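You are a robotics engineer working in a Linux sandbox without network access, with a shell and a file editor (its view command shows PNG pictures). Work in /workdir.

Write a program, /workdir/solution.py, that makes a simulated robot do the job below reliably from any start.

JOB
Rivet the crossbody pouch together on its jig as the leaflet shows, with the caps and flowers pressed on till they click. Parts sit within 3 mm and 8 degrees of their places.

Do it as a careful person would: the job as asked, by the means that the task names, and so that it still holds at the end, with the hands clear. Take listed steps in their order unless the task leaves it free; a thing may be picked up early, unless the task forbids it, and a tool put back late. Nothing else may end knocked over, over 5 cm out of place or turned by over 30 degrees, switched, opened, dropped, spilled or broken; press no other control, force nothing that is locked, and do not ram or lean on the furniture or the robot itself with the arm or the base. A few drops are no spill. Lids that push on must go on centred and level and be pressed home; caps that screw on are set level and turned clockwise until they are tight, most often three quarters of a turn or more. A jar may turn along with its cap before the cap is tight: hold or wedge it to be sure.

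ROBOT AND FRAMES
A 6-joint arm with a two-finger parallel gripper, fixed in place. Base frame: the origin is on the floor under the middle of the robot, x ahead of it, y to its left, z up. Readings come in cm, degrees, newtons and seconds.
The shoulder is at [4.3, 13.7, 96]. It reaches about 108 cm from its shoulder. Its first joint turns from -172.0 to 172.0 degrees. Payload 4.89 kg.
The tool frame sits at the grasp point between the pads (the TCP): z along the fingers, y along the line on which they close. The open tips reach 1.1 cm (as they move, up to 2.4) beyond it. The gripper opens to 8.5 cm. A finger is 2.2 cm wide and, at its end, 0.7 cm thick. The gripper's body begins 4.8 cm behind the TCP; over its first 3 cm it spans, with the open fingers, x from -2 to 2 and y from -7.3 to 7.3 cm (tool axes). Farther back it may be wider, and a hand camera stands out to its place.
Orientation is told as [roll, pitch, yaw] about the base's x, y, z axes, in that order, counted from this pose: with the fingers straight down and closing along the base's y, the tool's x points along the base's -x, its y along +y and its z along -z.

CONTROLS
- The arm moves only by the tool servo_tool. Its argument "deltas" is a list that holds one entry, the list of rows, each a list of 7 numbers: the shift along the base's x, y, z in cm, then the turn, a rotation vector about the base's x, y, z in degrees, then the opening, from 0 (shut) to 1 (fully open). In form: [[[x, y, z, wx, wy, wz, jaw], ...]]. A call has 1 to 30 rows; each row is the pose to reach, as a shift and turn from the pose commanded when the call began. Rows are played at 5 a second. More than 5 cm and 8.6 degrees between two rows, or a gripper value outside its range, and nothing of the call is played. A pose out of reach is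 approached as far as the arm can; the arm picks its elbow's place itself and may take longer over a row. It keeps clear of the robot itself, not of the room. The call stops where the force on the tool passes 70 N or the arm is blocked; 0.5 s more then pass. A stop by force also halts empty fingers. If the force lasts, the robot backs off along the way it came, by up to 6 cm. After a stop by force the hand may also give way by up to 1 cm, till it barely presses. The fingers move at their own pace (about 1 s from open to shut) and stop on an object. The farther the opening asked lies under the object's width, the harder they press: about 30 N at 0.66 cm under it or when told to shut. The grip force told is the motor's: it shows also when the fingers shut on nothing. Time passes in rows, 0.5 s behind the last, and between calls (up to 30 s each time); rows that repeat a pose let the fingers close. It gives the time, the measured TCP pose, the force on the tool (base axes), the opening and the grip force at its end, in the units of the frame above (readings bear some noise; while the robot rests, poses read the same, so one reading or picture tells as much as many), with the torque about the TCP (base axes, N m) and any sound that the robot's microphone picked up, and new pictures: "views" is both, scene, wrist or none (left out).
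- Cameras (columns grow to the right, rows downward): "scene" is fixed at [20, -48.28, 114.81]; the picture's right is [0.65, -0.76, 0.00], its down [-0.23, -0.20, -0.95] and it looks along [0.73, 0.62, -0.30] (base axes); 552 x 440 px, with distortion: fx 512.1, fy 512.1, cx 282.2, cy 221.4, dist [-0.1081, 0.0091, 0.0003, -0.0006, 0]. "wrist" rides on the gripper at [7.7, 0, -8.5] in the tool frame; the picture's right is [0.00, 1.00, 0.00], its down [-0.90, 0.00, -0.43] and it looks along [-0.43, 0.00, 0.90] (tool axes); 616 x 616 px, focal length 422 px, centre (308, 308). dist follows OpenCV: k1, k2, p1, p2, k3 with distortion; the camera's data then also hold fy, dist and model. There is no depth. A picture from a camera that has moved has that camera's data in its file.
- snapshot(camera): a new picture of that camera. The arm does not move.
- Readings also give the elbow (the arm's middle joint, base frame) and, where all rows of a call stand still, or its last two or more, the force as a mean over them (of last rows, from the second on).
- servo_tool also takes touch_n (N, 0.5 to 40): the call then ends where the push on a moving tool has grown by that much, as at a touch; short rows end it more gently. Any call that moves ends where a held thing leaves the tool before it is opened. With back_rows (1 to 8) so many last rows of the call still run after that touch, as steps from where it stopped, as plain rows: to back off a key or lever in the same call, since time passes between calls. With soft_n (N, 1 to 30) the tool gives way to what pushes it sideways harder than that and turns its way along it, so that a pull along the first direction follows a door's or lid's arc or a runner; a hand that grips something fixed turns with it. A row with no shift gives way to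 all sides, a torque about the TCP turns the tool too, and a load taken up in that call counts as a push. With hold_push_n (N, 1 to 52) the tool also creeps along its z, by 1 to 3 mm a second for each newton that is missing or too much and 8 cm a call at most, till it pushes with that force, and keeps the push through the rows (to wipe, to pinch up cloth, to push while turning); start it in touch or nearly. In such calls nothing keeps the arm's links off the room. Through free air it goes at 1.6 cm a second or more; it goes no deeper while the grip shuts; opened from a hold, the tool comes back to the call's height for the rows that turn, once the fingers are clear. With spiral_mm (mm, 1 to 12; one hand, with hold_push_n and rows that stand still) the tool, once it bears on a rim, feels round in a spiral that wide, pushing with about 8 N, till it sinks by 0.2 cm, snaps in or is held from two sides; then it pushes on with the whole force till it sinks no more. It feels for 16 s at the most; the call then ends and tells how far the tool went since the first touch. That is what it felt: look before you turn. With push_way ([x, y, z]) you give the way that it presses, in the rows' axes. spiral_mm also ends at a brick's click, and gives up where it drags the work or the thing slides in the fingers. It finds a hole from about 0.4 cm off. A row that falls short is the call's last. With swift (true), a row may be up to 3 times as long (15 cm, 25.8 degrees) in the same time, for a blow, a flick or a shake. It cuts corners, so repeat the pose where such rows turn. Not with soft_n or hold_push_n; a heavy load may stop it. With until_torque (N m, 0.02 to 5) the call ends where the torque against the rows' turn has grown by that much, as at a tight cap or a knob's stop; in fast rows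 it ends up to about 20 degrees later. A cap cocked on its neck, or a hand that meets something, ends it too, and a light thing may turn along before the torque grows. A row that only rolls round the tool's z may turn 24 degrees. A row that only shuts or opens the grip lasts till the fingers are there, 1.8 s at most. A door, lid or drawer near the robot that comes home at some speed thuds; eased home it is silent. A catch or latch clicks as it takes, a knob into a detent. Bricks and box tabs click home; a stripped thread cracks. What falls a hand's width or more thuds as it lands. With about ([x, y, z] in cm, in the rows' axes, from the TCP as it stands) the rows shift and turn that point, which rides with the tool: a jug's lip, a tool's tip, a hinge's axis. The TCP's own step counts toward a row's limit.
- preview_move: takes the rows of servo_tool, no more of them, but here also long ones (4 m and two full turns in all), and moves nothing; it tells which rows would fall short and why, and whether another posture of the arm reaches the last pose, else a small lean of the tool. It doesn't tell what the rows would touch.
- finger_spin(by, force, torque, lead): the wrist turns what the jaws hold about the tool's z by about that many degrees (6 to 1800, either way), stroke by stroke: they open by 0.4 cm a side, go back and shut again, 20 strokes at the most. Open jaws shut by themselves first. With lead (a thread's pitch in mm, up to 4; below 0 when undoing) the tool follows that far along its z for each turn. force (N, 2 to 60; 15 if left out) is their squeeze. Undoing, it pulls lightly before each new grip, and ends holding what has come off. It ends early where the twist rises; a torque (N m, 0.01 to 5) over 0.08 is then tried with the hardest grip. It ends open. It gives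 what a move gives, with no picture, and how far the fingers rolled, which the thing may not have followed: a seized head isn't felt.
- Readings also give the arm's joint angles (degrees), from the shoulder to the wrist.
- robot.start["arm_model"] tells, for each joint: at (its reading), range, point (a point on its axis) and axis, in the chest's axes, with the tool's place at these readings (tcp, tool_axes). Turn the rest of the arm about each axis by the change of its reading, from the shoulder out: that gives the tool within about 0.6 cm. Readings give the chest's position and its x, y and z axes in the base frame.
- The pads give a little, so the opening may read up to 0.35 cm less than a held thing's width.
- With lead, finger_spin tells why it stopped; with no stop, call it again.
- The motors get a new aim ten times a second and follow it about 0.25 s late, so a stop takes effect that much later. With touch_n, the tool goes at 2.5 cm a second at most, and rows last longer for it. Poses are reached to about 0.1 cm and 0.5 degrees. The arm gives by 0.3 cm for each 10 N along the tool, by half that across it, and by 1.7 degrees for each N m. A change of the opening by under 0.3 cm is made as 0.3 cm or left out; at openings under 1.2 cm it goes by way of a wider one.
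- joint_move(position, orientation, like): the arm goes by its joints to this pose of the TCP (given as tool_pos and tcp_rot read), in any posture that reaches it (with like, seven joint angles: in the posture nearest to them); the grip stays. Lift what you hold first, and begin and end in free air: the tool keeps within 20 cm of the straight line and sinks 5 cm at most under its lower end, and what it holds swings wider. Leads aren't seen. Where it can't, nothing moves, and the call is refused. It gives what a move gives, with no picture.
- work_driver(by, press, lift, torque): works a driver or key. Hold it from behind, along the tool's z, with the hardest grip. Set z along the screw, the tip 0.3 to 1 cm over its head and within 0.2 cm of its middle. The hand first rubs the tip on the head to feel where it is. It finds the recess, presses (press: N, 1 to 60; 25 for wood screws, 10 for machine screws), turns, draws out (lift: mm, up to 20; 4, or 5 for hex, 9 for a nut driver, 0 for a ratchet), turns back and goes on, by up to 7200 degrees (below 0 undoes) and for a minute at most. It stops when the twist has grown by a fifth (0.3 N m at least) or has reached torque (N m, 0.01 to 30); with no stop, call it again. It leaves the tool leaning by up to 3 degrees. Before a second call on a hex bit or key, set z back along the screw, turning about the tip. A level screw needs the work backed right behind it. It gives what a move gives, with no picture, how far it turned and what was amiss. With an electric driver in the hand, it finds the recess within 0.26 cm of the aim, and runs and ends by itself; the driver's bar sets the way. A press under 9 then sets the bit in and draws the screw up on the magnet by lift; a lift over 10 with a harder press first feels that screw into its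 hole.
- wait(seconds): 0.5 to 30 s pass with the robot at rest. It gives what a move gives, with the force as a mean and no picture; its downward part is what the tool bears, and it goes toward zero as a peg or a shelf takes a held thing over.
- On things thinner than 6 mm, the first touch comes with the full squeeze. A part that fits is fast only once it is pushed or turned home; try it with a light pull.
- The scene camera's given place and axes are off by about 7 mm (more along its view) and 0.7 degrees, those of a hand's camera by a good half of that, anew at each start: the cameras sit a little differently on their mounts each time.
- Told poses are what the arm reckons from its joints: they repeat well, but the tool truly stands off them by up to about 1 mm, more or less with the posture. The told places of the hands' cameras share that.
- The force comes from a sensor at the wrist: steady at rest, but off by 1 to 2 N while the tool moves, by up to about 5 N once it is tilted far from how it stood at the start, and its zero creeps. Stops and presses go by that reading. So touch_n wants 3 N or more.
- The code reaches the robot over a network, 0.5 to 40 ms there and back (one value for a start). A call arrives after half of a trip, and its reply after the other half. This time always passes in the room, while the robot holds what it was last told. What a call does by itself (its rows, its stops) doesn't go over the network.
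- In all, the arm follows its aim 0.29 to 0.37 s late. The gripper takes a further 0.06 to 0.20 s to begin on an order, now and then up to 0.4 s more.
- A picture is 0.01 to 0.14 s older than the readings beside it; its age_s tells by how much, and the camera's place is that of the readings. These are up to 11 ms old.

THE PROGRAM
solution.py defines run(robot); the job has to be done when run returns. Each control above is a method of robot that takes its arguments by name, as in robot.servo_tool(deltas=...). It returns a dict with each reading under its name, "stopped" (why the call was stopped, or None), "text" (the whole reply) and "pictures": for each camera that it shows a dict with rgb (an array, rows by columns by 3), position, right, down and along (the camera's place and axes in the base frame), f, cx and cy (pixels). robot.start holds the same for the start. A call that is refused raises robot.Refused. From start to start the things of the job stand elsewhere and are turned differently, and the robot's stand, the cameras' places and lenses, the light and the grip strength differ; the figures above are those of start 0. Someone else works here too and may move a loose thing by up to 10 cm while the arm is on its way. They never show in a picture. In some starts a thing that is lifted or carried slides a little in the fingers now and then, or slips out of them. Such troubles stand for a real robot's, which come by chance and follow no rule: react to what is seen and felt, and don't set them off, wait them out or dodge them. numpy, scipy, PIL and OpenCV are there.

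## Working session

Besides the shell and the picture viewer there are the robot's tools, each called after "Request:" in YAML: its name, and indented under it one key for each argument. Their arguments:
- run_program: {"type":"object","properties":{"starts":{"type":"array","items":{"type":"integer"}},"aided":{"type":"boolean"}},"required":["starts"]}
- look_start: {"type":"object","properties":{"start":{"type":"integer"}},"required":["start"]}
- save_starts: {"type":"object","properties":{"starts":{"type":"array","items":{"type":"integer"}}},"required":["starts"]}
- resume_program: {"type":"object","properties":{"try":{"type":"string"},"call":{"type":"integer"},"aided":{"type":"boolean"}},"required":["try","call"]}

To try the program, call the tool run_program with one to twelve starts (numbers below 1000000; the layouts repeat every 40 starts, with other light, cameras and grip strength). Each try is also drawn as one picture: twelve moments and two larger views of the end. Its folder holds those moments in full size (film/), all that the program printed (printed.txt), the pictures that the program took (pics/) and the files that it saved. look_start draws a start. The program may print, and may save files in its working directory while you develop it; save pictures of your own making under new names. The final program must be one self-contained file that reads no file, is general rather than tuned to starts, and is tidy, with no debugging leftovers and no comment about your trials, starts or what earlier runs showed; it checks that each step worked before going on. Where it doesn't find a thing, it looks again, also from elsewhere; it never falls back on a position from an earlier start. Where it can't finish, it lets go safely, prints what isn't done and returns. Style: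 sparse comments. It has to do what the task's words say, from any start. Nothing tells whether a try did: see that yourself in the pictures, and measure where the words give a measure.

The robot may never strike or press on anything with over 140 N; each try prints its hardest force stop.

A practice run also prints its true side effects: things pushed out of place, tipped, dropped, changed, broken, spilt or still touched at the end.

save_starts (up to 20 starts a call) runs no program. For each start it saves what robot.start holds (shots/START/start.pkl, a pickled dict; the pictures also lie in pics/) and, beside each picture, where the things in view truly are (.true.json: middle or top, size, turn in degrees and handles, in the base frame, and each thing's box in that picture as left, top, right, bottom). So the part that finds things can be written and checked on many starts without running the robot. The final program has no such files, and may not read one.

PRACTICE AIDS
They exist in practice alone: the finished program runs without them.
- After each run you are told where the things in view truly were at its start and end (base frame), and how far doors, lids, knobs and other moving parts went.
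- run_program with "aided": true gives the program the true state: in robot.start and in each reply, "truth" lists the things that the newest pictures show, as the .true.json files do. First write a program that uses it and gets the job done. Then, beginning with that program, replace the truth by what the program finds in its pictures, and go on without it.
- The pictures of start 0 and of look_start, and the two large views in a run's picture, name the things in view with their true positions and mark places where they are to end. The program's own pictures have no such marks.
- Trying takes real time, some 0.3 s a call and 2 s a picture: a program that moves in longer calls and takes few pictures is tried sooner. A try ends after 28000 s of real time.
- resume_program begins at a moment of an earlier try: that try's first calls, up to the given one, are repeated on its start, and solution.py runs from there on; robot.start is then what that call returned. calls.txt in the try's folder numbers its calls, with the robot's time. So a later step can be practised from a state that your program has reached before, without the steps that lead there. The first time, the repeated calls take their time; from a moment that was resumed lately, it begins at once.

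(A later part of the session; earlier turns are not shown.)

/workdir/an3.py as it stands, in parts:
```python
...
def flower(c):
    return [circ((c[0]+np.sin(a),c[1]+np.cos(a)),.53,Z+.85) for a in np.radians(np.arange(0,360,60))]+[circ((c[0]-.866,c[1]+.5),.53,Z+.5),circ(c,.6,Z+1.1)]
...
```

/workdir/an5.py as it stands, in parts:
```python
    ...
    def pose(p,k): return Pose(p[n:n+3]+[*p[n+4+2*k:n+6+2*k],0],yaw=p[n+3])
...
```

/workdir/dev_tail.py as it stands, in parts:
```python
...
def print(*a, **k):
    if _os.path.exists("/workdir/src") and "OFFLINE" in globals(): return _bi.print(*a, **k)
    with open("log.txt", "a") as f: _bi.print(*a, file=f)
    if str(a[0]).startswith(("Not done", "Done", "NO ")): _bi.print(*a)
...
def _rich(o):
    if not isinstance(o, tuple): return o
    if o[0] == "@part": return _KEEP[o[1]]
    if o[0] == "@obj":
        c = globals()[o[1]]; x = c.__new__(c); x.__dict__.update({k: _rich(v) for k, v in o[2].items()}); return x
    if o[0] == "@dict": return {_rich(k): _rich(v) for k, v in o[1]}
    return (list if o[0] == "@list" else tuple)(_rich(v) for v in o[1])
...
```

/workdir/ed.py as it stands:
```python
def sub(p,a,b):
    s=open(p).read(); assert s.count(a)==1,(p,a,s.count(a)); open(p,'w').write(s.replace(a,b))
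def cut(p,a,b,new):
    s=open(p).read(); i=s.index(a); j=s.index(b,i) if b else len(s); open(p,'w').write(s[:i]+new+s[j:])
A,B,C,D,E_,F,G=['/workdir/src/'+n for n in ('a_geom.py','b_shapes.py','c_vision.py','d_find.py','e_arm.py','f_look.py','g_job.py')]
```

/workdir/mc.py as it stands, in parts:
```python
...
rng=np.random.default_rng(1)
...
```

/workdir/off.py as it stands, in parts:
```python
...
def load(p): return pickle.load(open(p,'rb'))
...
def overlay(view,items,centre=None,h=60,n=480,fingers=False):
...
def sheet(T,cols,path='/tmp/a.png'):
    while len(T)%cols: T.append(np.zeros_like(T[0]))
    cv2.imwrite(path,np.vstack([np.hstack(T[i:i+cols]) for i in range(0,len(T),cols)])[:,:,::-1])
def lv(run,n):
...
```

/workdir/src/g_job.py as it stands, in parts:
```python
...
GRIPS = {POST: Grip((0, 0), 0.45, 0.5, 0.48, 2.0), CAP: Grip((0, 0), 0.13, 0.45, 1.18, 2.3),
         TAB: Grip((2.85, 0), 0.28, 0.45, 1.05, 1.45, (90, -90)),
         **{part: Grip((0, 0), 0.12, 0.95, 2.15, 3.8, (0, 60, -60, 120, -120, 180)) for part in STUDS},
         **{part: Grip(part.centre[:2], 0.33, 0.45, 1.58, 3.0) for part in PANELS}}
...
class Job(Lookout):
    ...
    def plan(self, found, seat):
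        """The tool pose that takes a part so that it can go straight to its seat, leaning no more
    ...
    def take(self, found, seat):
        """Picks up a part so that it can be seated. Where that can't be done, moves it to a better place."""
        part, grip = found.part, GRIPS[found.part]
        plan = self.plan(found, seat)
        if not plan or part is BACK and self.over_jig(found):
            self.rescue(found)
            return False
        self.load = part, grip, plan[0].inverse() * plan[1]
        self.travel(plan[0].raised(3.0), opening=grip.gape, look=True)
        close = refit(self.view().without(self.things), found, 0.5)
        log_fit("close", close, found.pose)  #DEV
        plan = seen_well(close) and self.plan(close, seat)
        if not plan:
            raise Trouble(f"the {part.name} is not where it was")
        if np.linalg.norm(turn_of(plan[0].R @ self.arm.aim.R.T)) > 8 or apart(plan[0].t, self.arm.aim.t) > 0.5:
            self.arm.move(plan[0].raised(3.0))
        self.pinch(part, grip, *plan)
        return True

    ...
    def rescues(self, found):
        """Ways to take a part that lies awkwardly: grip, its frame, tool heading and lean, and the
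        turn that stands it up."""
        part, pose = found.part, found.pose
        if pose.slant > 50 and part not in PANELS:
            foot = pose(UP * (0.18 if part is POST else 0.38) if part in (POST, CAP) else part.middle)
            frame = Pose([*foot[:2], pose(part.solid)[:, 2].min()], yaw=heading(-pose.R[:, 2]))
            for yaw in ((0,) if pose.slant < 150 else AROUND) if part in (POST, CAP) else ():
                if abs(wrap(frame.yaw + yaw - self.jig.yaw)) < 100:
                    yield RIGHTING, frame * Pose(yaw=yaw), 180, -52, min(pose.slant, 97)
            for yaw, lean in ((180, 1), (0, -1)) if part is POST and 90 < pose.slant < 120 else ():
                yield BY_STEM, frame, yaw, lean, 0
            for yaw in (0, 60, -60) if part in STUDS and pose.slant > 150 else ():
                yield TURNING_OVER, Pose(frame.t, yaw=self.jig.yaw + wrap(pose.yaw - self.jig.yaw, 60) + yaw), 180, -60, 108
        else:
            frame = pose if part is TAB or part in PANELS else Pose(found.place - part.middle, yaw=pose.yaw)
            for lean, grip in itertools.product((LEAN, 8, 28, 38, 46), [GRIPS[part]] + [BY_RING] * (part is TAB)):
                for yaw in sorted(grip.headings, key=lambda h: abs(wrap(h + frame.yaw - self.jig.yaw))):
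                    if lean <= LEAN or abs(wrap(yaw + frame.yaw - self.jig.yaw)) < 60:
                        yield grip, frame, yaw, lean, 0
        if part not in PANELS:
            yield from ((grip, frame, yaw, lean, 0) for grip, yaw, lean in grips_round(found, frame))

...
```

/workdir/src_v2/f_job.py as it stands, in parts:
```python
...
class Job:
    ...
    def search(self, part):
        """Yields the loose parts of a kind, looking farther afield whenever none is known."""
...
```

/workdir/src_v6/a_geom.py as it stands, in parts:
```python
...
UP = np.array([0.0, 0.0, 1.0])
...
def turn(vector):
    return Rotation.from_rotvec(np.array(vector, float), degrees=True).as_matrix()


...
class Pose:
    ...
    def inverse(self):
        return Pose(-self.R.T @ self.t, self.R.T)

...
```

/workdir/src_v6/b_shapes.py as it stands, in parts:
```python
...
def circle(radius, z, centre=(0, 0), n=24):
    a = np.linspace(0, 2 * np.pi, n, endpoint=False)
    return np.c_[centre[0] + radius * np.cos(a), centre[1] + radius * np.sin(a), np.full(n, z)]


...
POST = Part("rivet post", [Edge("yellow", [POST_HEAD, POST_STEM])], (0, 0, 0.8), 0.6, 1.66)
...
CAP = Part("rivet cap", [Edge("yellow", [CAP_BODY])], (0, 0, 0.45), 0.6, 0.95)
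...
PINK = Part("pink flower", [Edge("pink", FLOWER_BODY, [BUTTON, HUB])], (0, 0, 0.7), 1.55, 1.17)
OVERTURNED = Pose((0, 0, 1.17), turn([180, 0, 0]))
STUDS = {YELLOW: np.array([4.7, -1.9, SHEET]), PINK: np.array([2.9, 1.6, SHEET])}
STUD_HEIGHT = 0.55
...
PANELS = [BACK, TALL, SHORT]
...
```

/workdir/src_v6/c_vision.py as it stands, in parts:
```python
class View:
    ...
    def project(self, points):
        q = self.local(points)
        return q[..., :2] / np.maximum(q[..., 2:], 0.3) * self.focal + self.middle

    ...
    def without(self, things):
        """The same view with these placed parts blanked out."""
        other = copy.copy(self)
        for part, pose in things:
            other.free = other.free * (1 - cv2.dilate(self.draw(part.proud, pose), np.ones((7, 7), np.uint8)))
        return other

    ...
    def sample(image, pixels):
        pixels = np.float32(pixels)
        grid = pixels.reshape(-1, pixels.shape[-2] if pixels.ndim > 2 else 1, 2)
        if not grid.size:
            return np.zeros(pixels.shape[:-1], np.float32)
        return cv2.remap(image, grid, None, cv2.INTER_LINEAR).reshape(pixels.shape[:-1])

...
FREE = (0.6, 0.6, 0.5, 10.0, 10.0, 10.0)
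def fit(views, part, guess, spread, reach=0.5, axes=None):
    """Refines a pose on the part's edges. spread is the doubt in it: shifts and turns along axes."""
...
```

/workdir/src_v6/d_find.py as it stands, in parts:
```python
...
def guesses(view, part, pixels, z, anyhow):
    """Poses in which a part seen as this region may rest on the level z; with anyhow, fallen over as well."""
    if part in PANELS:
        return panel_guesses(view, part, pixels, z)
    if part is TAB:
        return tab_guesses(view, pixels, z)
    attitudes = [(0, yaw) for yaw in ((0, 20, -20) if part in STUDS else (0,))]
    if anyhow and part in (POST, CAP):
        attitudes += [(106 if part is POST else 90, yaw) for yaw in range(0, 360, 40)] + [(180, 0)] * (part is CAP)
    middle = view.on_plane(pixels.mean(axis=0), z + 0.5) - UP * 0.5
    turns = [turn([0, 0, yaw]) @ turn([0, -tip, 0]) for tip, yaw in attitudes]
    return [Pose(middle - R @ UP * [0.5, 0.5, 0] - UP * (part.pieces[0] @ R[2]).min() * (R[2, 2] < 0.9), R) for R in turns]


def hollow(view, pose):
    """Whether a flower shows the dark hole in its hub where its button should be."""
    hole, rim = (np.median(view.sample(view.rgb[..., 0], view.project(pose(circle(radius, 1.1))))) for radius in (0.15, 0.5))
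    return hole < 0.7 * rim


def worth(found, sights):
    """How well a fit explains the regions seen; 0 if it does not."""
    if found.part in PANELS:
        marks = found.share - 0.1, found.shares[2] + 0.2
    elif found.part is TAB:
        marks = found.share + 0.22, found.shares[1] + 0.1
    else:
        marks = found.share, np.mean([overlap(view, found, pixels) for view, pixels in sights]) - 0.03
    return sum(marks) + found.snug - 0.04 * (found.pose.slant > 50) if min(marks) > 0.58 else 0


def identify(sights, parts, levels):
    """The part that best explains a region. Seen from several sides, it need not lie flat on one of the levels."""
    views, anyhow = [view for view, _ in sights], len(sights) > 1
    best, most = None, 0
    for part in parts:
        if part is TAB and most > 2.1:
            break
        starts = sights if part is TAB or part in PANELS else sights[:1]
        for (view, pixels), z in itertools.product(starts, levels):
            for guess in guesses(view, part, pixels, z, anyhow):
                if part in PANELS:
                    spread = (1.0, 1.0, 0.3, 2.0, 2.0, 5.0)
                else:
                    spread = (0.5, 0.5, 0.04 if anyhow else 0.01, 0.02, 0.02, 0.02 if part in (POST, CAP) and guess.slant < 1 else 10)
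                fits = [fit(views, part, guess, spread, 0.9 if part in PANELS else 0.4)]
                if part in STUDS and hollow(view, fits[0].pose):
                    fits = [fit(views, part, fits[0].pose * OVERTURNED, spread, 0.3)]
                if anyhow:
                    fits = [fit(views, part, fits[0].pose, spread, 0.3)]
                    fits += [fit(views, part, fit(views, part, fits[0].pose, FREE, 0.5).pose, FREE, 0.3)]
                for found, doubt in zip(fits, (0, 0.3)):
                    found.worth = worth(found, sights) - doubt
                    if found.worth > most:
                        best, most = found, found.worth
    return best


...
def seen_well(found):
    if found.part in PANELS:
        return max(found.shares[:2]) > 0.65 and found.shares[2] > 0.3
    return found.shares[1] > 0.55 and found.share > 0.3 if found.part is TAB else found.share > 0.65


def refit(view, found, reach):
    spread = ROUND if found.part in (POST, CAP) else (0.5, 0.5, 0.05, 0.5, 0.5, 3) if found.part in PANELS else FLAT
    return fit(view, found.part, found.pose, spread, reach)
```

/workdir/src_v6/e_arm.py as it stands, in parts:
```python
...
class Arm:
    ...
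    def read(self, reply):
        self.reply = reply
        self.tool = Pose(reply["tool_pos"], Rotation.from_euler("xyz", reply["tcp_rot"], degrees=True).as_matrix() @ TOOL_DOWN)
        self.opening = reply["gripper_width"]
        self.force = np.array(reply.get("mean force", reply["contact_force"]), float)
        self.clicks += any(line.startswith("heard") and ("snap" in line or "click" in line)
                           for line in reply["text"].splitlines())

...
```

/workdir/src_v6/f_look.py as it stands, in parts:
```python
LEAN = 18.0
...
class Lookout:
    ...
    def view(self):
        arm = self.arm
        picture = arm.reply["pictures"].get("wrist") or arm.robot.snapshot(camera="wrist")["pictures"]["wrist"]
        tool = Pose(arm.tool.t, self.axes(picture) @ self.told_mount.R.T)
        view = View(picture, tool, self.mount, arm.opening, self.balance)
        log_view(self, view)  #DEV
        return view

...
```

View /tmp/a.png

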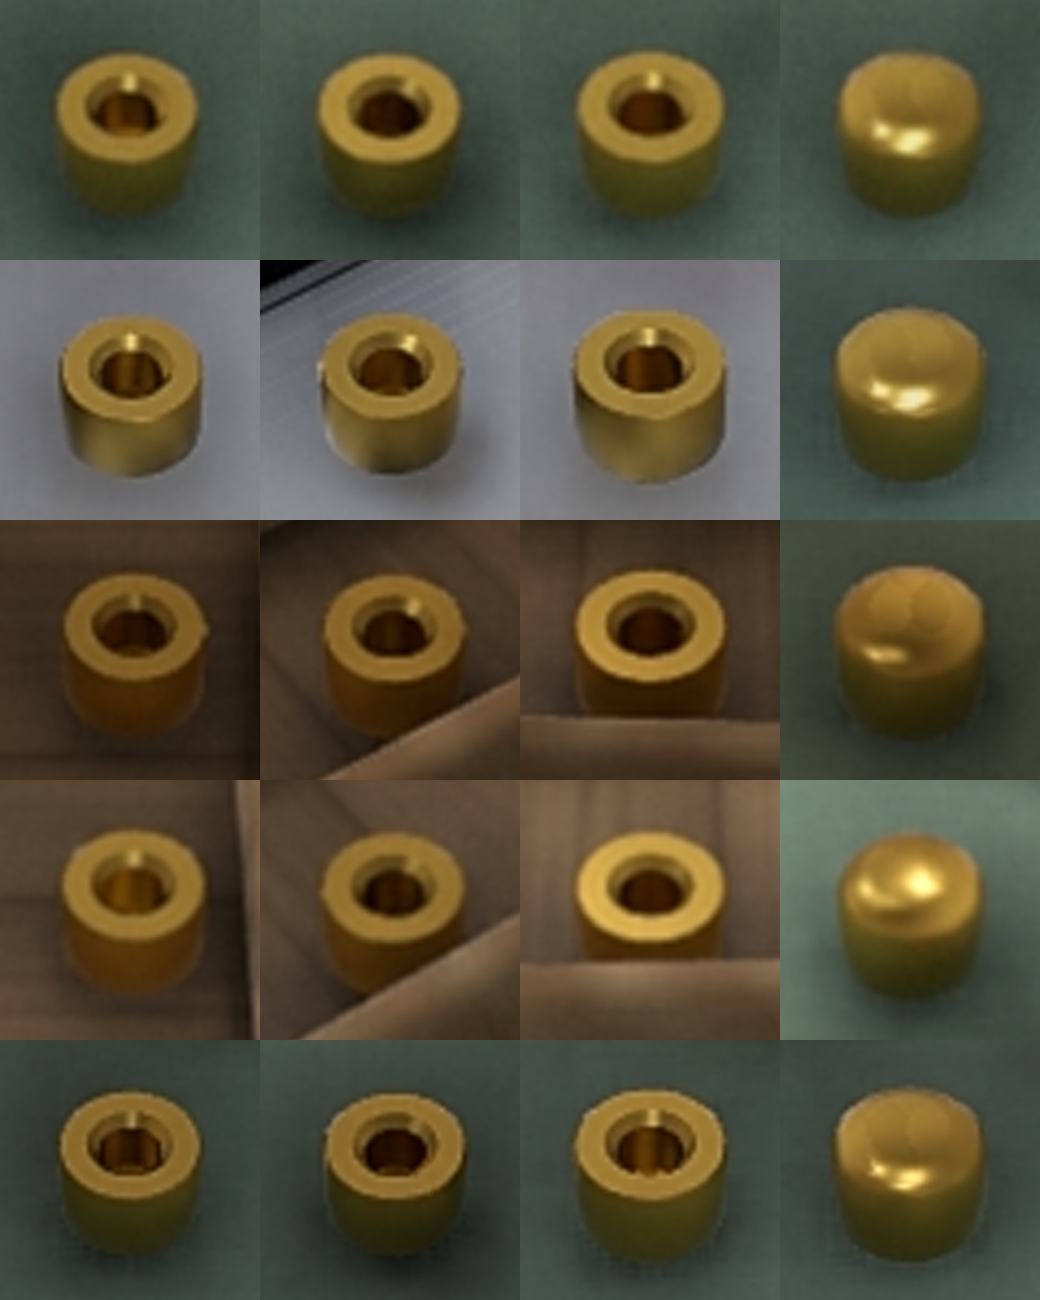

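```bash
cd /workdir && cat > t2.py <<'E'
exec(open('off.py').read())
import re
def ratio(view,pose,z):
    hole, rim = (np.median(view.sample(view.rgb[..., 0], view.project(pose(circle(radius, z))))) for radius in (0.15, 0.47))
    return hole/rim
up=[];dn=[];bad=[]
for d in sorted(glob.glob('runs/03[2567]_*')):
    L=open(d+'/log.txt').read().split('\n')
    for i,l in enumerate(L):
        m=re.match(r'close v(\d+) rivet cap \[(.*?)\]',l)
        if m:
            v=lv(d.split('/')[1],int(m[1])); p=Pose([float(x) for x in m[2].split()])
            nxt=[x for x in L[i+1:i+45] if x.startswith(('TROUBLE','== step'))][:1]
            r=[ratio(v,p,z) for z in (0.75,0.85,0.95)]
            (dn if nxt and 'will not go' in nxt[0] else up).append(r)
            if not(nxt and 'will not go' in nxt[0]) and r[1]<0.8: bad.append((d,m[1],np.round(r,2),nxt))
up,dn=np.array(up),np.array(dn)
print(len(up),np.percentile(up,[0,1,5,50],axis=0)); print(len(dn),np.percentile(dn,[50,95,99,100],axis=0))
for b in bad: print(b)
E
python t2.py
```

```text
239 [[0.432 0.488 0.869]
 [0.774 0.809 0.899]
 [0.82  0.855 0.979]
 [0.887 1.004 1.201]]
54 [[0.392 0.471 0.925]
 [0.479 0.571 1.02 ]
 [0.702 0.861 1.138]
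 [0.934 1.107 1.217]]
('runs/037_start129', '112', array([0.75, 0.76, 0.87], dtype=float32), ['== step 15 call 302 t 707.4'])
('runs/037_start130', '224', array([0.43, 0.49, 0.97], dtype=float32), ['TROUBLE cap 3 the rivet cap has slid in the fingers v225 [9.33 4.44 4.76] 1.12'])
```

```bash
cd /workdir && cat > t2.py <<'E'
exec(open('off.py').read())
import re
def ratio(view,pose):
    out=[]
    for z in np.arange(0.65,1.06,0.05):
        hole, rim = (view.sample(view.rgb[..., 1], view.project(pose(circle(radius, z)))) for radius in (0.15, 0.47))
        out.append(np.median(hole)/np.percentile(rim,15))
    return min(out)
up=[];dn=[];bad=[];far=[]
for d in sorted(glob.glob('runs/03[2567]_*')):
    L=open(d+'/log.txt').read().split('\n')
    for i,l in enumerate(L):
        m=re.match(r'close v(\d+) rivet cap \[(.*?)\]',l)
        if m:
            v=lv(d.split('/')[1],int(m[1])); p=Pose([float(x) for x in m[2].split()])
            nxt=[x for x in L[i+1:i+45] if x.startswith(('TROUBLE','== step'))][:1]
            r=ratio(v,p)
            isdn=nxt and 'will not go' in nxt[0]
            (dn if isdn else up).append(r)
            if (r<0.8)!=bool(isdn): bad.append((d,m[1],np.round(r,2),nxt))
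        m=re.match(r'note v(\d+) .*rca',l)
        if m:
            n=int(m[1]); v=lv(d.split('/')[1],n)
            try: w=lv(d.split('/')[1],n+1)
            except: continue
            for f in w.job.loose:
                if f.part is CAP and f.pose.slant<5 and v.sample(v.free,v.project(f.pose(CAP.solid))).min()>0.99: far.append((round(float(ratio(v,f.pose)),2),d[5:],n))
up,dn=np.array(up),np.array(dn)
print(len(up),np.percentile(up,[0,1,5,50],axis=0)); print(len(dn),np.percentile(dn,[50,95,99,100],axis=0))
for b in bad: print(b)
far.sort(); print(len(far)); print(np.histogram([f[0] for f in far],np.arange(0.2,1.5,0.1))); print([f for f in far if 0.6<f[0]<0.9])
E
python t2.py
```

```text
239 [0.276 0.837 0.892 1.034]
54 [0.249 0.322 0.716 1.147]
('runs/032_start90', '45', np.float32(1.15), ['TROUBLE cap 1 the cap 1 will not go in v46 [13.52  4.25  4.34] 1.12'])
('runs/037_start130', '224', np.float32(0.28), ['TROUBLE cap 3 the rivet cap has slid in the fingers v225 [9.33 4.44 4.76] 1.12'])
481
(array([ 25,  28,   4,   1,   1,   0,   6,  18, 191, 200,   7,   0]), array([0.2, 0.3, 0.4, 0.5, 0.6, 0.7, 0.8, 0.9, 1. , 1.1, 1.2, 1.3, 1.4]))
[(0.61, '036_start124', 107), (0.87, '037_start133', 132), (0.88, '036_start124', 112), (0.88, '037_start133', 123), (0.89, '036_start121', 80), (0.89, '037_start133', 132)]
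```

```bash
cd /workdir && rm -f /tmp/a.png && cat > t2.py <<'E'
exec(open('off.py').read())
import re
def ratio(view,part,pose,ch):
    out=[]
    for z in part.height+np.arange(-0.3,0.11,0.05):
        hole, rim = (view.sample(view.rgb[..., ch], view.project(pose(circle(radius, z)))) for radius in (0.15, 0.47))
        out.append(np.median(hole)/np.percentile(rim,15))
    return round(float(min(out)),2)
far=[];T=[]
for d in sorted(glob.glob('runs/03[1-7]_*')):
    if not glob.glob(d+'/log.txt'): continue
    L=open(d+'/log.txt').read().split('\n')
    for i,l in enumerate(L):
        m=re.match(r'note v(\d+) .*(yfl|pfl)',l) or re.match(r'EXAMINED v(\d+) .*(yellow flower.,|pink flower.,)',l)
        if m:
            n=int(m[1]); v=lv(d.split('/')[1],n)
            try: w=lv(d.split('/')[1],n+1)
            except: continue
            for f in w.job.loose:
                if f.part in STUDS and (f.pose.slant<5 or f.pose.slant>175) and v.sample(v.free,v.project(f.pose(f.part.solid))).min()>0.99:
                    p=f.pose*OVERTURNED if f.pose.slant>90 else f.pose
                    far.append((ratio(v,f.part,p,1),ratio(v,f.part,p,0),f.pose.slant>90,f.part.name,d[5:],n))
far.sort(); print(len(far))
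for f in far[:40]: print(f)
print([f for f in far if f[2]])
v=lv('036_start124',107); w=lv('036_start124',108)
for f in w.job.loose:
    if f.part is CAP: T.append(overlay(v,[(CAP.edges,f.pose)],f.place,25,250))
sheet(T,4)
E
python t2.py
```

```text
86
(0.81, 1.0, False, 'yellow flower', '036_start122', 74)
(0.82, 1.0, False, 'yellow flower', '032_start88', 8)
(0.82, 1.01, False, 'yellow flower', '032_start80', 8)
(0.83, 1.0, False, 'yellow flower', '032_start84', 8)
(0.84, 1.0, False, 'yellow flower', '032_start81', 8)
(0.84, 1.0, False, 'yellow flower', '032_start83', 8)
(0.85, 0.99, False, 'yellow flower', '032_start87', 8)
(0.86, 0.97, False, 'yellow flower', '037_start133', 8)
(0.86, 0.99, False, 'yellow flower', '032_start83', 22)
(0.86, 0.99, False, 'yellow flower', '037_start129', 8)
(0.86, 0.99, False, 'yellow flower', '037_start132', 8)
(0.87, 1.0, False, 'yellow flower', '035_start103', 8)
(0.87, 1.0, False, 'yellow flower', '036_start123', 8)
(0.87, 1.0, False, 'yellow flower', '037_start133', 18)
(0.88, 0.98, False, 'yellow flower', '035_start97', 8)
(0.88, 0.99, False, 'yellow flower', '035_start98', 8)
(0.88, 0.99, False, 'yellow flower', '036_start126', 51)
(0.88, 1.0, False, 'yellow flower', '032_start85', 8)
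(0.88, 1.0, False, 'yellow flower', '035_start101', 8)
(0.88, 1.0, False, 'yellow flower', '036_start127', 8)
(0.88, 1.0, False, 'yellow flower', '037_start129', 13)
(0.88, 1.01, False, 'yellow flower', '036_start124', 8)
(0.89, 0.99, False, 'yellow flower', '035_start95', 8)
(0.89, 0.99, False, 'yellow flower', '037_start123', 8)
(0.89, 1.02, False, 'yellow flower', '036_start122', 8)
(0.89, 1.02, False, 'yellow flower', '036_start127', 39)
(0.9, 0.98, False, 'yellow flower', '032_start89', 8)
(0.9, 0.98, False, 'yellow flower', '035_start93', 8)
(0.9, 0.99, False, 'yellow flower', '032_start90', 8)
(0.9, 1.01, False, 'yellow flower', '037_start128', 8)
(0.91, 0.99, False, 'yellow flower', '032_start86', 8)
(0.91, 0.99, False, 'yellow flower', '036_start126', 8)
(0.91, 1.0, False, 'yellow flower', '032_start89', 13)
(0.91, 1.01, False, 'yellow flower', '035_start94', 57)
(0.91, 1.01, False, 'yellow flower', '037_start130', 8)
(0.92, 0.98, False, 'yellow flower', '032_start81', 13)
(0.92, 0.99, False, 'yellow flower', '035_start96', 8)
(0.92, 0.99, False, 'yellow flower', '036_start125', 8)
(0.92, 1.0, False, 'yellow flower', '036_start120', 8)
(0.92, 1.0, False, 'yellow flower', '036_start121', 8)
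[]
```

View /tmp/a.png

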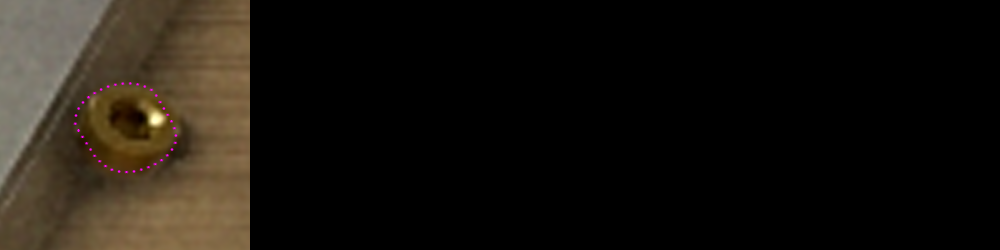

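```bash
cd /workdir && grep -h "EXAMINED.*flower.*, 1[5-8][0-9], " runs/0[23]*/log.txt /dev/null | cut -c1-200; grep -l "EXAMINED.*flower.*, 1[5-8][0-9], " runs/0[23]*/log.txt; sed -n '/v107/,+12p' runs/036_start124/log.txt | cut -c1-200
```

```text
EXAMINED v73 pink flower [-4.72  2.21 -0.91] [('pink flower', array([-4.68,  2.18, -0.2 ]), 180, -4, 2.62)]
EXAMINED v77 pink flower [ -2.04 -19.1   -0.41] [('pink flower', array([ -2.06, -19.12,   0.26]), 180, -1, 2.52)]
runs/031_start50/log.txt
note v107 [('rca', 7.3, -10.5)] odd []
note v108 [] odd [('back panel', 3.4, -0.2), ('back panel', 3.4, -0.2), ('back panel', 19.5, -27.9)]
EXAMINED v111 rivet post [  7.28 -10.48  -0.93] [('rivet cap', array([  7.28, -10.47,  -1.19]), 37, 62, 1.5)]
== step 16 call 299 t 690.9
RESCUE rivet cap 1.18 0.3 -150 8 0 to [ -4.15 -19.53   2.08]
grip rivet cap 1.13 25.6 [-0.    0.05 -0.  ] [-0.44 -0.15 -0.08] 44.3
note v112 [('rca', -4.3, -19.4)] odd []
note v113 [('rca', -4.2, -19.5)] odd []
EXAMINED v116 rivet post [ -4.19 -19.49  -0.43] [('rivet cap', array([ -4.12, -19.5 ,   0.05]), 139, 177, 2.3)]
== step 16 call 312 t 724.1
RESCUE rivet cap 1.18 0.0 180 -52 97 to [ -7.25 -20.45   1.67]
grip rivet cap 1.13 26.3 [ 0.01 -0.01  0.01] [-0.84 -1.54 -1.42] 105.8
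note v117 [('rca', -5.8, -20.3)] odd []
```

```bash
cd /workdir && rm -f /tmp/a.png && cat > t2.py <<'E'
exec(open('off.py').read())
import re
def ratio(view,pose,z0,ch=0):
    out=[]
    for z in z0+np.arange(-0.25,0.26,0.05):
        hole, rim = (view.sample(view.rgb[..., ch], view.project(pose(circle(radius, z)))) for radius in (0.15, 0.47))
        out.append(np.median(hole)/np.percentile(rim,15))
    return round(float(min(out)),2)
T=[]
for d in sorted(glob.glob('runs/0[23]*')):
    if not glob.glob(d+'/log.txt'): continue
    L=open(d+'/log.txt').read().split('\n')
    for i,l in enumerate(L):
        m=re.match(r"EXAMINED v(\d+) .*'rivet cap', array\(\[(.*?)\]\), (\d+), (-?\d+)",l)
        if m and 20<int(m[3])<160:
            n=int(m[1])
            try: w=lv(d.split('/')[1],n+1)
            except: continue
            for f in w.job.loose:
                if f.part is CAP and 20<f.pose.slant<160:
                    row=[]
                    for k in (n-2,n-1,n):
                        v=lv(d.split('/')[1],k); ray=v.camera.t-f.place; fac=ray@f.pose.R[:,2]/np.linalg.norm(ray)
                        row.append((round(float(fac),2),ratio(v,f.pose,0.85 if fac>0 else 0.05)))
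                        im=overlay(v,[(CAP.edges,f.pose)],f.place,30,170); cv2.putText(im,str(row[-1]),(2,14),0,0.45,(255,255,255),1); T.append(im)
                    print(d,n,round(f.pose.slant),row)
sheet(T,6)
v=lv('031_start50',73); w=lv('031_start50',74); print([(ratio(v,f.pose,0.05),f.pose.slant) for f in w.job.loose if f.part is PINK])
E
python t2.py
```

```text
Traceback (most recent call last):
  File "/workdir/t2.py", line 27, in <module>
    sheet(T,6)
    ~~~~~^^^^^
  File "<string>", line 26, in sheet
ValueError: need at least one array to concatenate
```

```bash
cd /workdir && rm -f /tmp/a.png && python - <<'E'
s=open('t2.py').read()
s=s.replace("""            try: w=lv(d.split('/')[1],n+1)
            except: continue
            for f in w.job.loose:
""","""            try:
                c=int(re.search(r'call (\\d+)',[x for x in L[i:] if x.startswith('== step')][0])[1]); loose=_rich(load(f'{d}/state{c:03d}.pkl')['state'])['loose']
            except Exception as e: continue
            for f in loose:
""").replace("v=lv('031_start50',73)","#")
open('t2.py','w').write(s)
E
python t2.py
```

```text
runs/024_start51 61 90 [(0.64, 1.1), (0.36, 1.11), (0.37, 1.15)]
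runs/024_start54 63 93 [(-0.68, 1.18), (-0.39, 1.22), (-0.41, 1.16)]
runs/024_start54 67 89 [(-0.3, 0.94), (0.3, 1.08), (-0.63, 0.49)]
runs/024_start54 71 89 [(0.34, 1.04), (-0.27, 1.07), (0.65, 1.05)]
runs/036_start124 111 37 [(0.78, 0.37), (0.99, 0.64), (0.41, 1.05)]
runs/036_start124 116 139 [(-0.17, 1.16), (-0.33, 0.82), (-0.37, 0.74)]
runs/037_start133 135 137 [(-0.46, 0.4), (-0.14, 0.96), (-0.86, 0.5)]
runs/037_start133 140 137 [(-0.24, 1.09), (-0.63, 0.29), (-0.13, 1.03)]
```

View /tmp/a.png

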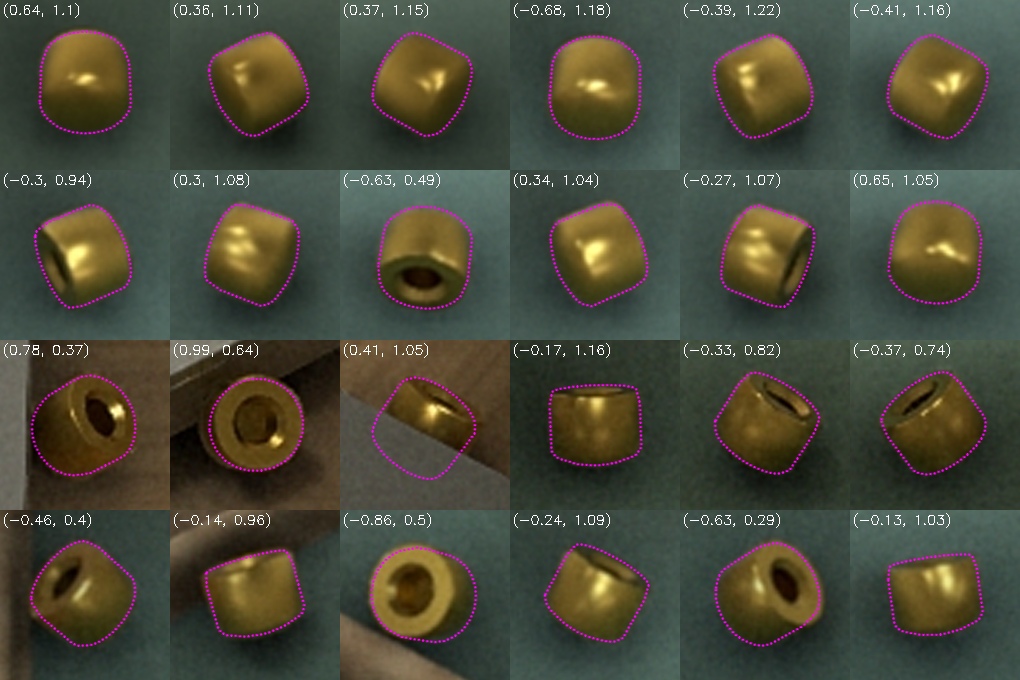

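```bash
cd /workdir && python - <<'E'
from ed import *
sub(B,"OVERTURNED = Pose((0, 0, 1.17), turn([180, 0, 0]))\n","")
cut(D,"def hollow(view, pose):","def worth(",'''def hollow(view, pose, z):
    """Whether a dark bore shows in a part's end at about the height z."""
    shades = ([view.sample(view.rgb[..., 0], view.project(pose(circle(radius, z + off)))) for radius in (0.15, 0.47)]
              for off in np.arange(-0.25, 0.26, 0.05))
    return any(np.median(bore) < 0.7 * np.percentile(rim, 15) for bore, rim in shades)


def belied(views, found):
    """Whether a cap or a flower, whose outline is much the same both ways up, shows the other end than was fitted."""
    if found.part not in (CAP, *STUDS):
        return False
    facing = [(view, np.cos(np.radians(angle_between(view.camera.t - found.place, found.pose.R[:, 2])))) for view in views]
    top = [hollow(view, found.pose, found.part.height - 0.1) for view, share in facing if share > 0.45]
    foot = [hollow(view, found.pose, 0.05) for view, share in facing if share < -0.45]
    return any(top) or bool(foot) and not any(foot)


def fit_either_way(views, part, guess, spread, reach):
    found = fit(views, part, guess, spread, reach)
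    return fit(views, part, found.pose * Pose(UP * part.height, turn([180, 0, 0])), spread, 0.3) if belied(views, found) else found


''')
sub(D,'''    facing = [(view, np.cos(np.radians(angle_between(view.camera.t - found.place, found.pose.R[:, 2])))) for view in views]
''','''    cameras = [found.pose.inverse()(view.camera.t) for view in views]
    facing = [(view, camera[2] / np.linalg.norm(camera)) for view, camera in zip(views, cameras)]
''')
sub(D,'''                fits = [fit(views, part, guess, spread, 0.9 if part in PANELS else 0.4)]
                if part in STUDS and hollow(view, fits[0].pose):
                    fits = [fit(views, part, fits[0].pose * OVERTURNED, spread, 0.3)]
''','''                fits = [fit_either_way(views, part, guess, spread, 0.9 if part in PANELS else 0.4)]
''')
sub(D,"fits += [fit(views, part, fit(views, part, fits[0].pose, FREE, 0.5).pose, FREE, 0.3)]","fits += [fit_either_way(views, part, fit(views, part, fits[0].pose, FREE, 0.5).pose, FREE, 0.3)]")
sub(D," for yaw in range(0, 360, 40)] + [(180, 0)] * (part is CAP)"," for yaw in range(0, 360, 40)]")
sub(G,'''        close = refit(self.view().without(self.things), found, 0.5)
''','''        view = self.view().without(self.things)
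        close = refit(view, found, 0.5)
''')
sub(G,"plan = seen_well(close) and self.plan(close, seat)","plan = seen_well(close) and not belied([view], close) and self.plan(close, seat)")
E
cat exall.py; sed -n '/post 5/,$p' runs/037_start123/log.txt | cut -c1-220 | tail -30
```

```text
exec(open('/workdir/off.py').read())
import time,re
P={p.name:p for p in (POST,CAP,TAB,YELLOW,PINK,BACK,TALL,SHORT)}
def ex(run,n,family,spot):
    vs=[lv(run,k) for k in (n-2,n-1,n)]; j=vs[0].job; it=iter(vs); j.look_at=lambda *a,**k:next(it); t=time.time()
    _n[0]=n; o=sys.stdout; import io; sys.stdout=io.StringIO(); j.examine(family,j.jig(spot)); s=sys.stdout.getvalue(); sys.stdout=o
    return run[4:]+' '+re.sub(' +',' ',s.strip().replace('array','').replace('EXAMINED','').replace('rivet ',''))+' %.1fs'%(time.time()-t)
np.set_printoptions(precision=2)
jobs=[]
for pat in sys.argv[1:]:
  for f in sorted(glob.glob(f'/workdir/runs/{pat}*/log.txt')):
    for l in open(f):
        m=re.match(r"EXAMINED v(\d+) ([a-z ]+) \[(.*?)\]",l)
        if m: jobs.append((f.split('/')[3],int(m[1]),m[2],np.array(m[3].split(),float)))
def one(a): return ex(a[0]+'/',a[1],family_of(P[a[2]]),a[3])
import multiprocessing as mp
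cv2.setNumThreads(0)
with mp.Pool() as p:
    for s in p.map(one,jobs,1): print(s)
FALL post 5 [-0.73 -4.53  5.37] 0.0
TROUBLE post 5 the part left the fingers v51 [-0.46 -0.06  5.32] 0.0
note v52 [('rpo', -0.6, -5.9)] odd []
EXAMINED v55 rivet post [-0.64 -5.88  0.8 ] [('rivet post', array([-0.58, -5.88, -0.04]), 0, 0, 2.68)]
after v56 rivet post [98.89 25.98 76.14] d [ 0.03  0.07 -0.  ] [ 0.03 -1.57 -0.  ] [1.] [66]
after v56 rivet post [98.87 17.11 76.14] d [ 0.02 -0.01 -0.  ] [-0.26 -1.76  0.  ] [1.] [67]
after v56 rivet post [94.91 25.98 76.14] d [ 0.06  0.05 -0.  ] [ 0.44 -0.6  -0.  ] [1.] [74]
after v56 rivet post [94.87 17.12 76.14] d [ 0.02  0.01 -0.  ] [-1.07 -1.89 -0.  ] [1.] [72]
== step 4 call 100 t 258.4
plan rivet post 0.9 18.0 0 0 0.4
close v57 rivet post [84.78 15.67 76.4 ] d [ 0.03  0.   -0.  ] [-0.  0. -0.] [1.] [84]
plan rivet post 0.9 18.0 0 0 0.39
grip rivet post 0.48 31.1 [ 0.02 -0.03 -0.03] [-0.76  1.23  1.53] 81.0
hand v58 rivet post [85.33 25.97 77.2 ] d [-0.04  0.01 -0.  ] [-0.02  0.    0.  ] [1.] [34]
  twist 0.0008705038836183121 0.9089885930899025
mark v58 socket ring [85.33 25.93 76.44] d [-0.01 -0.02 -0.  ] [-0.  0.  0.] [1. 1.] [64 52]
  probe [0. 0. 0.] [-0.04 -0.02  0.52] [ 0.02 -0.05 -0.01] [-0.02  0.    0.  ] [0.2 0.9 3.4]
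after v59 rivet post [85.37 25.9  76.14] d [ 0.01 -0.03 -0.  ] [ 0.18 -2.    0.  ] [0.86] [88]
== step 5 call 109 t 275.4
NO GRIP rivet post [ -1.09 -10.66  -0.61] 0.0005120528351747494
note v60 [('rpo', -1.1, -10.7)] odd []
note v61 [] odd []
EXAMINED v64 rivet post [ -1.06 -10.69  -0.58] [('rivet post', array([ -1.07, -10.65,  -1.42]), 0, 0, 2.67)]
== step 5 call 114 t 292.7
Not done: post 6, back panel, tall pocket, short pocket, left tab, right tab, cap 1, cap 2, cap 3, cap 4, cap 5, cap 6, yellow flower, pink flower (a rivet post lies where the fingers cannot take it).
```

```bash
cd /workdir && rm -f /tmp/a.png && cat > t2.py <<'E'
exec(open('off.py').read())
T=[]
for k in (61,62,63,64):
    v=lv('037_start123',k); j=v.job
    p=j.jig*Pose([-1.07,-10.65,-1.42])
    T.append(overlay(v,[(POST.edges,p)],p.t,150,480))
print({k:(j.jig.inverse()*t).t for k,t in j.trays.items()},{k:(j.jig.inverse()*t).yaw for k,t in j.trays.items()})
sheet(T,2)
E
python t2.py; (time python exall.py 024_start5[14] 036_start124 037_start13[03] 037_start128 031_start50) 2>&1 | grep -v "^$" | grep -E "cap|flower|real" | awk '!s[$1]++ || s[$1]<9' | cut -c1-200; cat mc.py
```

```text
{-1: array([  0.738, -27.008,  -0.88 ])} {-1: -2.0607385303696417}
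start51/  v22 post [ -2.9 -16.57 -0.43] [('cap', ([ -2.95, -16.6 , -0.86]), 0, 0, 2.65)] 2.4s
start51/  v57 post [ -2.87 -19.16 -0.43] [('cap', ([ -2.91, -19.16, -0.91]), 0, 0, 2.65)] 1.2s
start51/  v61 post [ -3.99 -19.7 -0.43] [('cap', ([ -3.73, -19.7 , -0.32]), 90, 2, 2.61)] 1.2s
start51/  v65 post [ -4.1 -20.66 -0.43] [('cap', ([ -4.15, -20.65, -0.9 ]), 0, 0, 2.67)] 1.3s
start51/  v69 post [ -4.12 -20.65 -0.43] [('cap', ([ -4.16, -20.64, -0.9 ]), 0, 0, 2.67)] 1.3s
start51/  v73 post [ -4.09 -20.7 -0.43] [('cap', ([ -4.1 , -20.69, -0.9 ]), 0, 0, 2.73)] 1.2s
start54/  v28 post [ 7.53 -16.4 -0.43] [('cap', ([ 7.53, -16.49, -0.89]), 0, 0, 2.61)] 2.3s
start54/  v63 post [ -3.76 -17.27 -0.43] [('cap', ([ -3.52, -17.3 , -0.3 ]), 90, 8, 2.69)] 1.6s
start54/  v67 post [ -2.77 -18.98 -0.43] [('cap', ([ -3.17, -18.61, -0.29]), 90, 138, 2.59)] 1.5s
start54/  v71 post [ -2.81 -18.92 -0.43] [('cap', ([ -2.81, -19.32, -0.3 ]), 90, -69, 2.68)] 1.1s
start54/  v75 post [ -3.98 -20.58 -0.43] [('cap', ([ -4.01, -20.61, -0.89]), 0, 0, 2.73)] 1.2s
start54/  v79 post [ -4.19 -20.5 -0.43] [('cap', ([ -4.22, -20.5 , -0.9 ]), 0, 0, 2.6)] 1.5s
start54/  v83 post [ -4.17 -20.58 -0.43] [('cap', ([ -4.26, -20.6 , -0.87]), 0, 0, 2.72)] 1.2s
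start54/  v96 post [ -0.02 -30.8 -0.43] [('cap', ([ -0.1 , -30.78, -0.87]), 0, 0, 2.72)] 1.2s
start124/  v44 yellow flower [14.78 11.34 -0.88] [] 0.1s
start124/  v91 post [ 6.33 -8.89 0.45] [('cap', ([ 6.31, -8.9 , -0.01]), 0, 0, 2.57)] 1.4s
start124/  v111 post [ 7.28 -10.48 -0.93] [('cap', ([ 7.09, -10.89, -0.55]), 145, 0, 1.38)] 3.5s
start124/  v116 post [ -4.19 -19.49 -0.43] [('cap', ([ -4.11, -19.49, 0.03]), 137, -166, 2.3)] 1.3s
start124/  v121 post [ -5.83 -20.34 -0.43] [('cap', ([ -5.79, -20.34, -0.92]), 0, 0, 2.57)] 1.2s
start124/  v131 pink flower [ 9.34 -8.44 0.7 ] [('pink flower', ([ 9.31, -8.44, 0.04]), 0, 0, 2.6)] 1.2s
start130/  v96 yellow flower [14.95 11.96 -0.88] [] 0.1s
start130/  v131 post [ 7.34 -11.44 -0.93] [('cap', ([ 7.31, -11.38, -1.45]), 0, 0, 2.27)] 1.4s
start130/  v137 post [ -4.32 -16.77 -0.43] [('cap', ([ -4.33, -16.77, -0.92]), 0, 0, 2.77)] 1.5s
start130/  v145 post [ 3.3 -9.25 0.45] [('cap', ([ 3.28, -9.18, -0.03]), 0, 0, 2.63)] 2.9s
start130/  v153 post [ 7.96 -7.39 0.45] [('cap', ([ 7.85, -7.3 , 0.97]), 180, 0, 2.38)] 1.6s
start130/  v160 post [-4.34 20.98 -0.43] [('cap', ([-4.43, 21.1 , 0.09]), 180, 0, 2.45)] 1.1s
start130/  v167 post [-4.39 20.93 -0.43] [('cap', ([-4.47, 21.01, 0.08]), 180, 0, 2.44)] 1.4s
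start130/  v174 post [-4.42 21.02 -0.43] [('cap', ([-4.5 , 21.12, 0.1 ]), 180, 0, 2.24)] 1.1s
start133/  v25 pink flower [ 10.18 -16.84 -0.18] [('pink flower', ([ 10.16, -16.9 , -0.89]), 0, 2, 2.62)] 1.2s
start133/  v101 post [ 2.24 -16.25 -0.43] [('cap', ([ 2.26, -16.27, -0.92]), 0, 0, 2.62)] 1.4s
start133/  v104 post [ 6.43 -16.14 -0.43] [('cap', ([ 6.45, -16.18, -0.95]), 0, 0, 2.62)] 1.0s
start133/  v126 post [ 3.07 -9.85 -0.93] [('cap', ([ 2.39, -9.67, -0.03]), 0, 0, 2.52)] 5.8s
start133/  v135 post [ 6.57 -14.41 -0.43] [('cap', ([ 6.46, -14.1 , 0. ]), 138, 0, 2.02)] 2.6s
start133/  v140 post [ -4.17 -18.35 -0.43] [('cap', ([ -4.07, -18.62, 0.01]), 137, 130, 2.15)] 1.2s
start133/  v145 post [ -5.86 -20.2 -0.43] [('cap', ([ -5.87, -20.24, -0.91]), 0, 0, 2.45)] 1.3s
start133/  v164 pink flower [ 9.08 -7.81 0.7 ] [('pink flower', ([ 9.06, -7.79, -0.01]), 0, 1, 2.47)] 1.0s
start128/  v92 post [ 8.54 -6.57 0.45] [('cap', ([ 8.51, -6.58, -0.03]), 0, 0, 2.61)] 1.1s
start128/  v105 post [ 3.16 -19.69 -0.43] [('cap', ([ 3.09, -19.81, 0.05]), 180, 0, 2.45)] 1.2s
start128/  v112 post [ -4.25 -18.27 -0.43] [('cap', ([ -4.25, -18.35, 0.08]), 180, 0, 2.45)] 1.2s
start128/  v119 post [ -4.17 -18.24 -0.43] [('cap', ([ -4.2 , -18.35, 0.08]), 180, 0, 2.51)] 1.1s
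start128/  v126 post [ -4.22 -18.29 -0.43] [('cap', ([ -4.22, -18.38, 0.07]), 180, 0, 2.39)] 1.3s
start128/  v133 post [ -4.23 -18.22 -0.43] [('cap', ([ -4.23, -18.33, 0.06]), 180, 0, 2.53)] 1.1s
start128/  v140 post [ -4.21 -18.2 -0.43] [('cap', ([ -4.2 , -18.29, 0.06]), 180, 0, 2.48)] 1.3s
start128/  v147 post [ -4.38 -18.21 -0.43] [('cap', ([ -4.4 , -18.33, 0.08]), 180, 0, 2.48)] 1.1s
start50/  v73 pink flower [-4.72 2.21 -0.91] [('pink flower', ([-4.68, 2.18, -0.2 ]), 180, -4, 2.62)] 1.2s
start50/  v77 pink flower [ -2.04 -19.1 -0.41] [('pink flower', ([ -2.06, -19.12, 0.26]), 180, -1, 2.52)] 0.9s
start50/  v81 pink flower [ -4.71 -20.59 -0.18] [('pink flower', ([ -4.73, -20.6 , -0.89]), 0, -2, 2.69)] 1.0s
real	1m43.037s
# Monte Carlo: share of random resting poses for which a rescue plan exists
exec(open('/workdir/off.py').read())
import time
rng=np.random.default_rng(1)
run,n,pn,N=sys.argv[1],int(sys.argv[2]),sys.argv[3],int(sys.argv[4])
v=lv(run,n); j=v.job; part=globals()[pn]; rel=j.relief(j.things); st=[s for s in j.steps if s.part is part][0]
j.arm=_rich(load(sorted(glob.glob(f'/workdir/runs/{run}/state*.pkl'))[0])['state'])['arm']
class Stop(Exception): pass
def tr(*a,**k): raise Stop
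def la(*a): raise Unfinished
j.travel=tr; j.look_again=la; _p=print; last=[0]
def print(*a,**k): last[0]=a
bad=[]; tot=collections.Counter(); tmax=0
while sum(tot.values())<N:
    u,w=rng.uniform(-8,16),rng.uniform(-17,7); tip=rng.choice([0,106 if part is POST else 90]) if part in (POST,CAP) else 0
    R=turn([0,0,rng.uniform(0,360)])@turn([0,-tip,0]); P=np.vstack(part.pieces)@R.T; c=j.jig([u,w,0]); g=rel(c+P)
    if np.ptp(g)>0.01: continue
    pose=Pose([c[0],c[1],g[0]-(P[:,2].min() if tip else 0)],R); f=Fit(part,pose,[1],[1],1); t=time.time()
    j.arm.tool=Pose(c+UP*5,leaning(0,18)); j.tried=collections.Counter(); j.awkward=[]
    try:
        if not j.plan(f,st.seat): j.rescue(f)
        tot['direct']+=1
    except Stop:
        g=j.load[1]; tot[[k for k,x in globals().items() if x is g and k!='g'][:1] and [k for k,x in globals().items() if x is g and k!='g'][0] or ('usual' if g in GRIPS.values() else 'round'),last[0][3]]+=1
    except Unfinished: tot['none']+=1; bad.append((round(u,1),round(w,1),int(tip),round(heading(R[:,2] if tip else R[:,0]))))
    tmax=max(tmax,time.time()-t)
_p(pn,dict(tot),round(tmax,1),bad)
```

View /tmp/a.png

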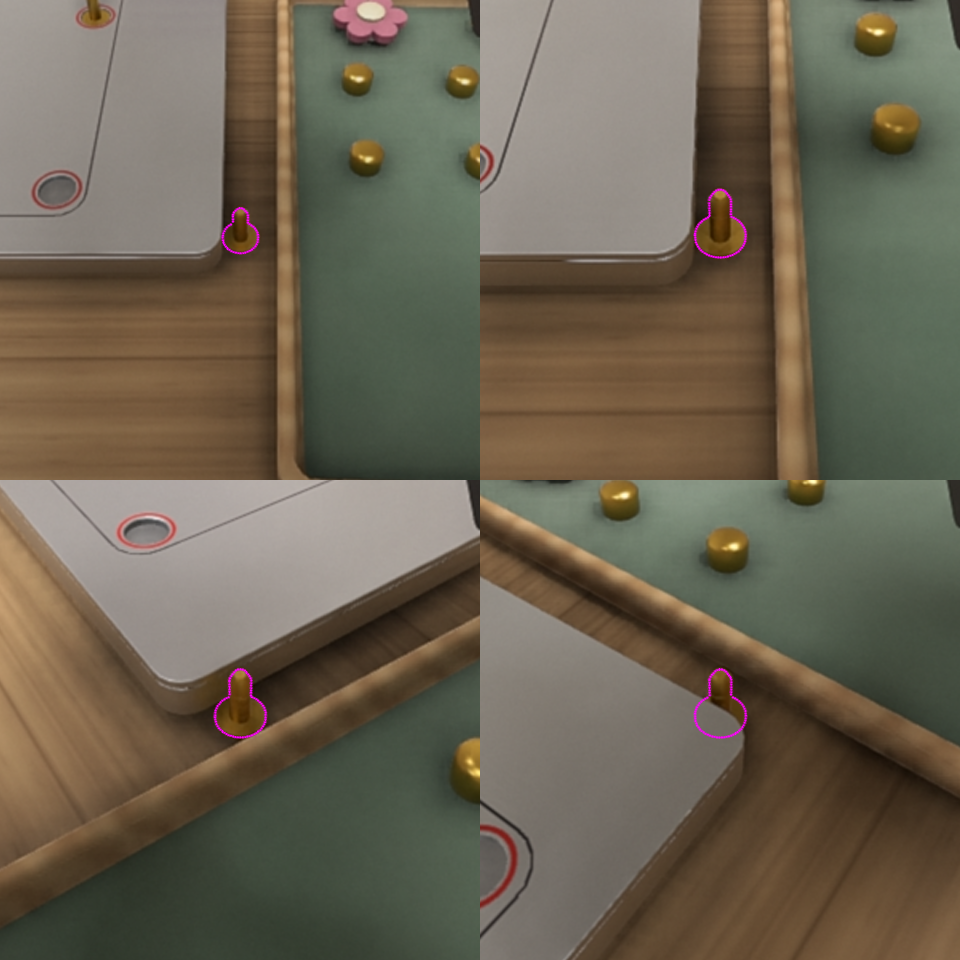

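```bash
cd /workdir && python - <<'E'
from ed import *
sub(G,"itertools.product((LEAN, 8, 28, 38, 46), [GRIPS[part]]","itertools.product((LEAN, 8, 28, 38, 46, -30, -42), [GRIPS[part]]")
s=open('mc.py').read()
s=s.replace("u,w=rng.uniform(-8,16),rng.uniform(-17,7)","u,w=rng.uniform(-8,16),rng.uniform(*((-14,-9) if len(sys.argv)>5 else (-17,7)))").replace("tip=rng.choice([0,106 if part is POST else 90])","tip=rng.choice([0,106] if part is POST else [0,90,138,180])")
open('mc.py','w').write(s)
E
(python mc.py 037_start123 61 POST 80 gap & python mc.py 037_start123 61 CAP 80 gap & python mc.py 037_start128 105 CAP 80 & python mc.py 037_start131 103 CAP 60 gap &  wait); nproc
```

```text
CAP {'direct': 15, ('RIGHTING', 0.0): 13, ('round', 0.0): 31, 'none': 1} 4.9 [(2.9, -11.1, 90, 82)]
CAP {'direct': 17, ('RIGHTING', 0.0): 28, ('round', 0.0): 34, ('RIGHTING', 0.15): 1} 2.8 []
POST {'direct': 41, ('round', 0.0): 15, 'none': 13, ('usual', 0.3): 3, ('RIGHTING', 0.0): 3, ('BY_STEM', 0.0): 2, ('round', 0.3): 1, ('usual', 0.15): 1, ('round', 0.15): 1} 4.0 [(11.7, -10.6, 106, -111), (10.5, -11.4, 106, 167), (15.4, -10.9, 106, 8), (4.7, -10.9, 106, -168), (13.0, -11.9, 106, 154), (14.0, -10.6, 106, -121), (14.7, -10.8, 0, 24), (14.2, -10.7, 0, 159), (2.5, -10.8, 0, 137), (-7.1, -13.5, 106, 177), (0.7, -11.2, 0, 1), (-2.7, -11.0, 0, 160), (15.3, -10.4, 106, -82)]
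CAP {'direct': 9, 'none': 23, ('round', 0.0): 24, ('RIGHTING', 0.0): 14, ('round', 0.3): 6, ('round', 0.15): 4} 6.2 [(1.8, -11.3, 0, -89), (9.4, -11.3, 180, -80), (2.9, -11.1, 90, 82), (10.5, -11.4, 180, 167), (4.7, -10.9, 138, -168), (-3.5, -10.6, 90, -123), (11.1, -10.6, 180, 124), (13.0, -11.9, 138, 154), (14.0, -10.6, 138, -121), (5.2, -11.2, 180, -27), (14.7, -10.8, 0, 24), (-3.7, -10.9, 180, -109), (2.5, -10.8, 0, 137), (8.4, -11.8, 90, 75), (7.4, -11.2, 180, -109), (5.3, -11.1, 138, 78), (-4.2, -10.2, 0, 113), (2.5, -11.0, 138, -31), (10.9, -11.5, 180, -146), (0.8, -11.2, 138, 130), (6.5, -10.8, 90, -24), (7.0, -11.1, 0, 26), (15.3, -10.4, 138, -82)]
2
```

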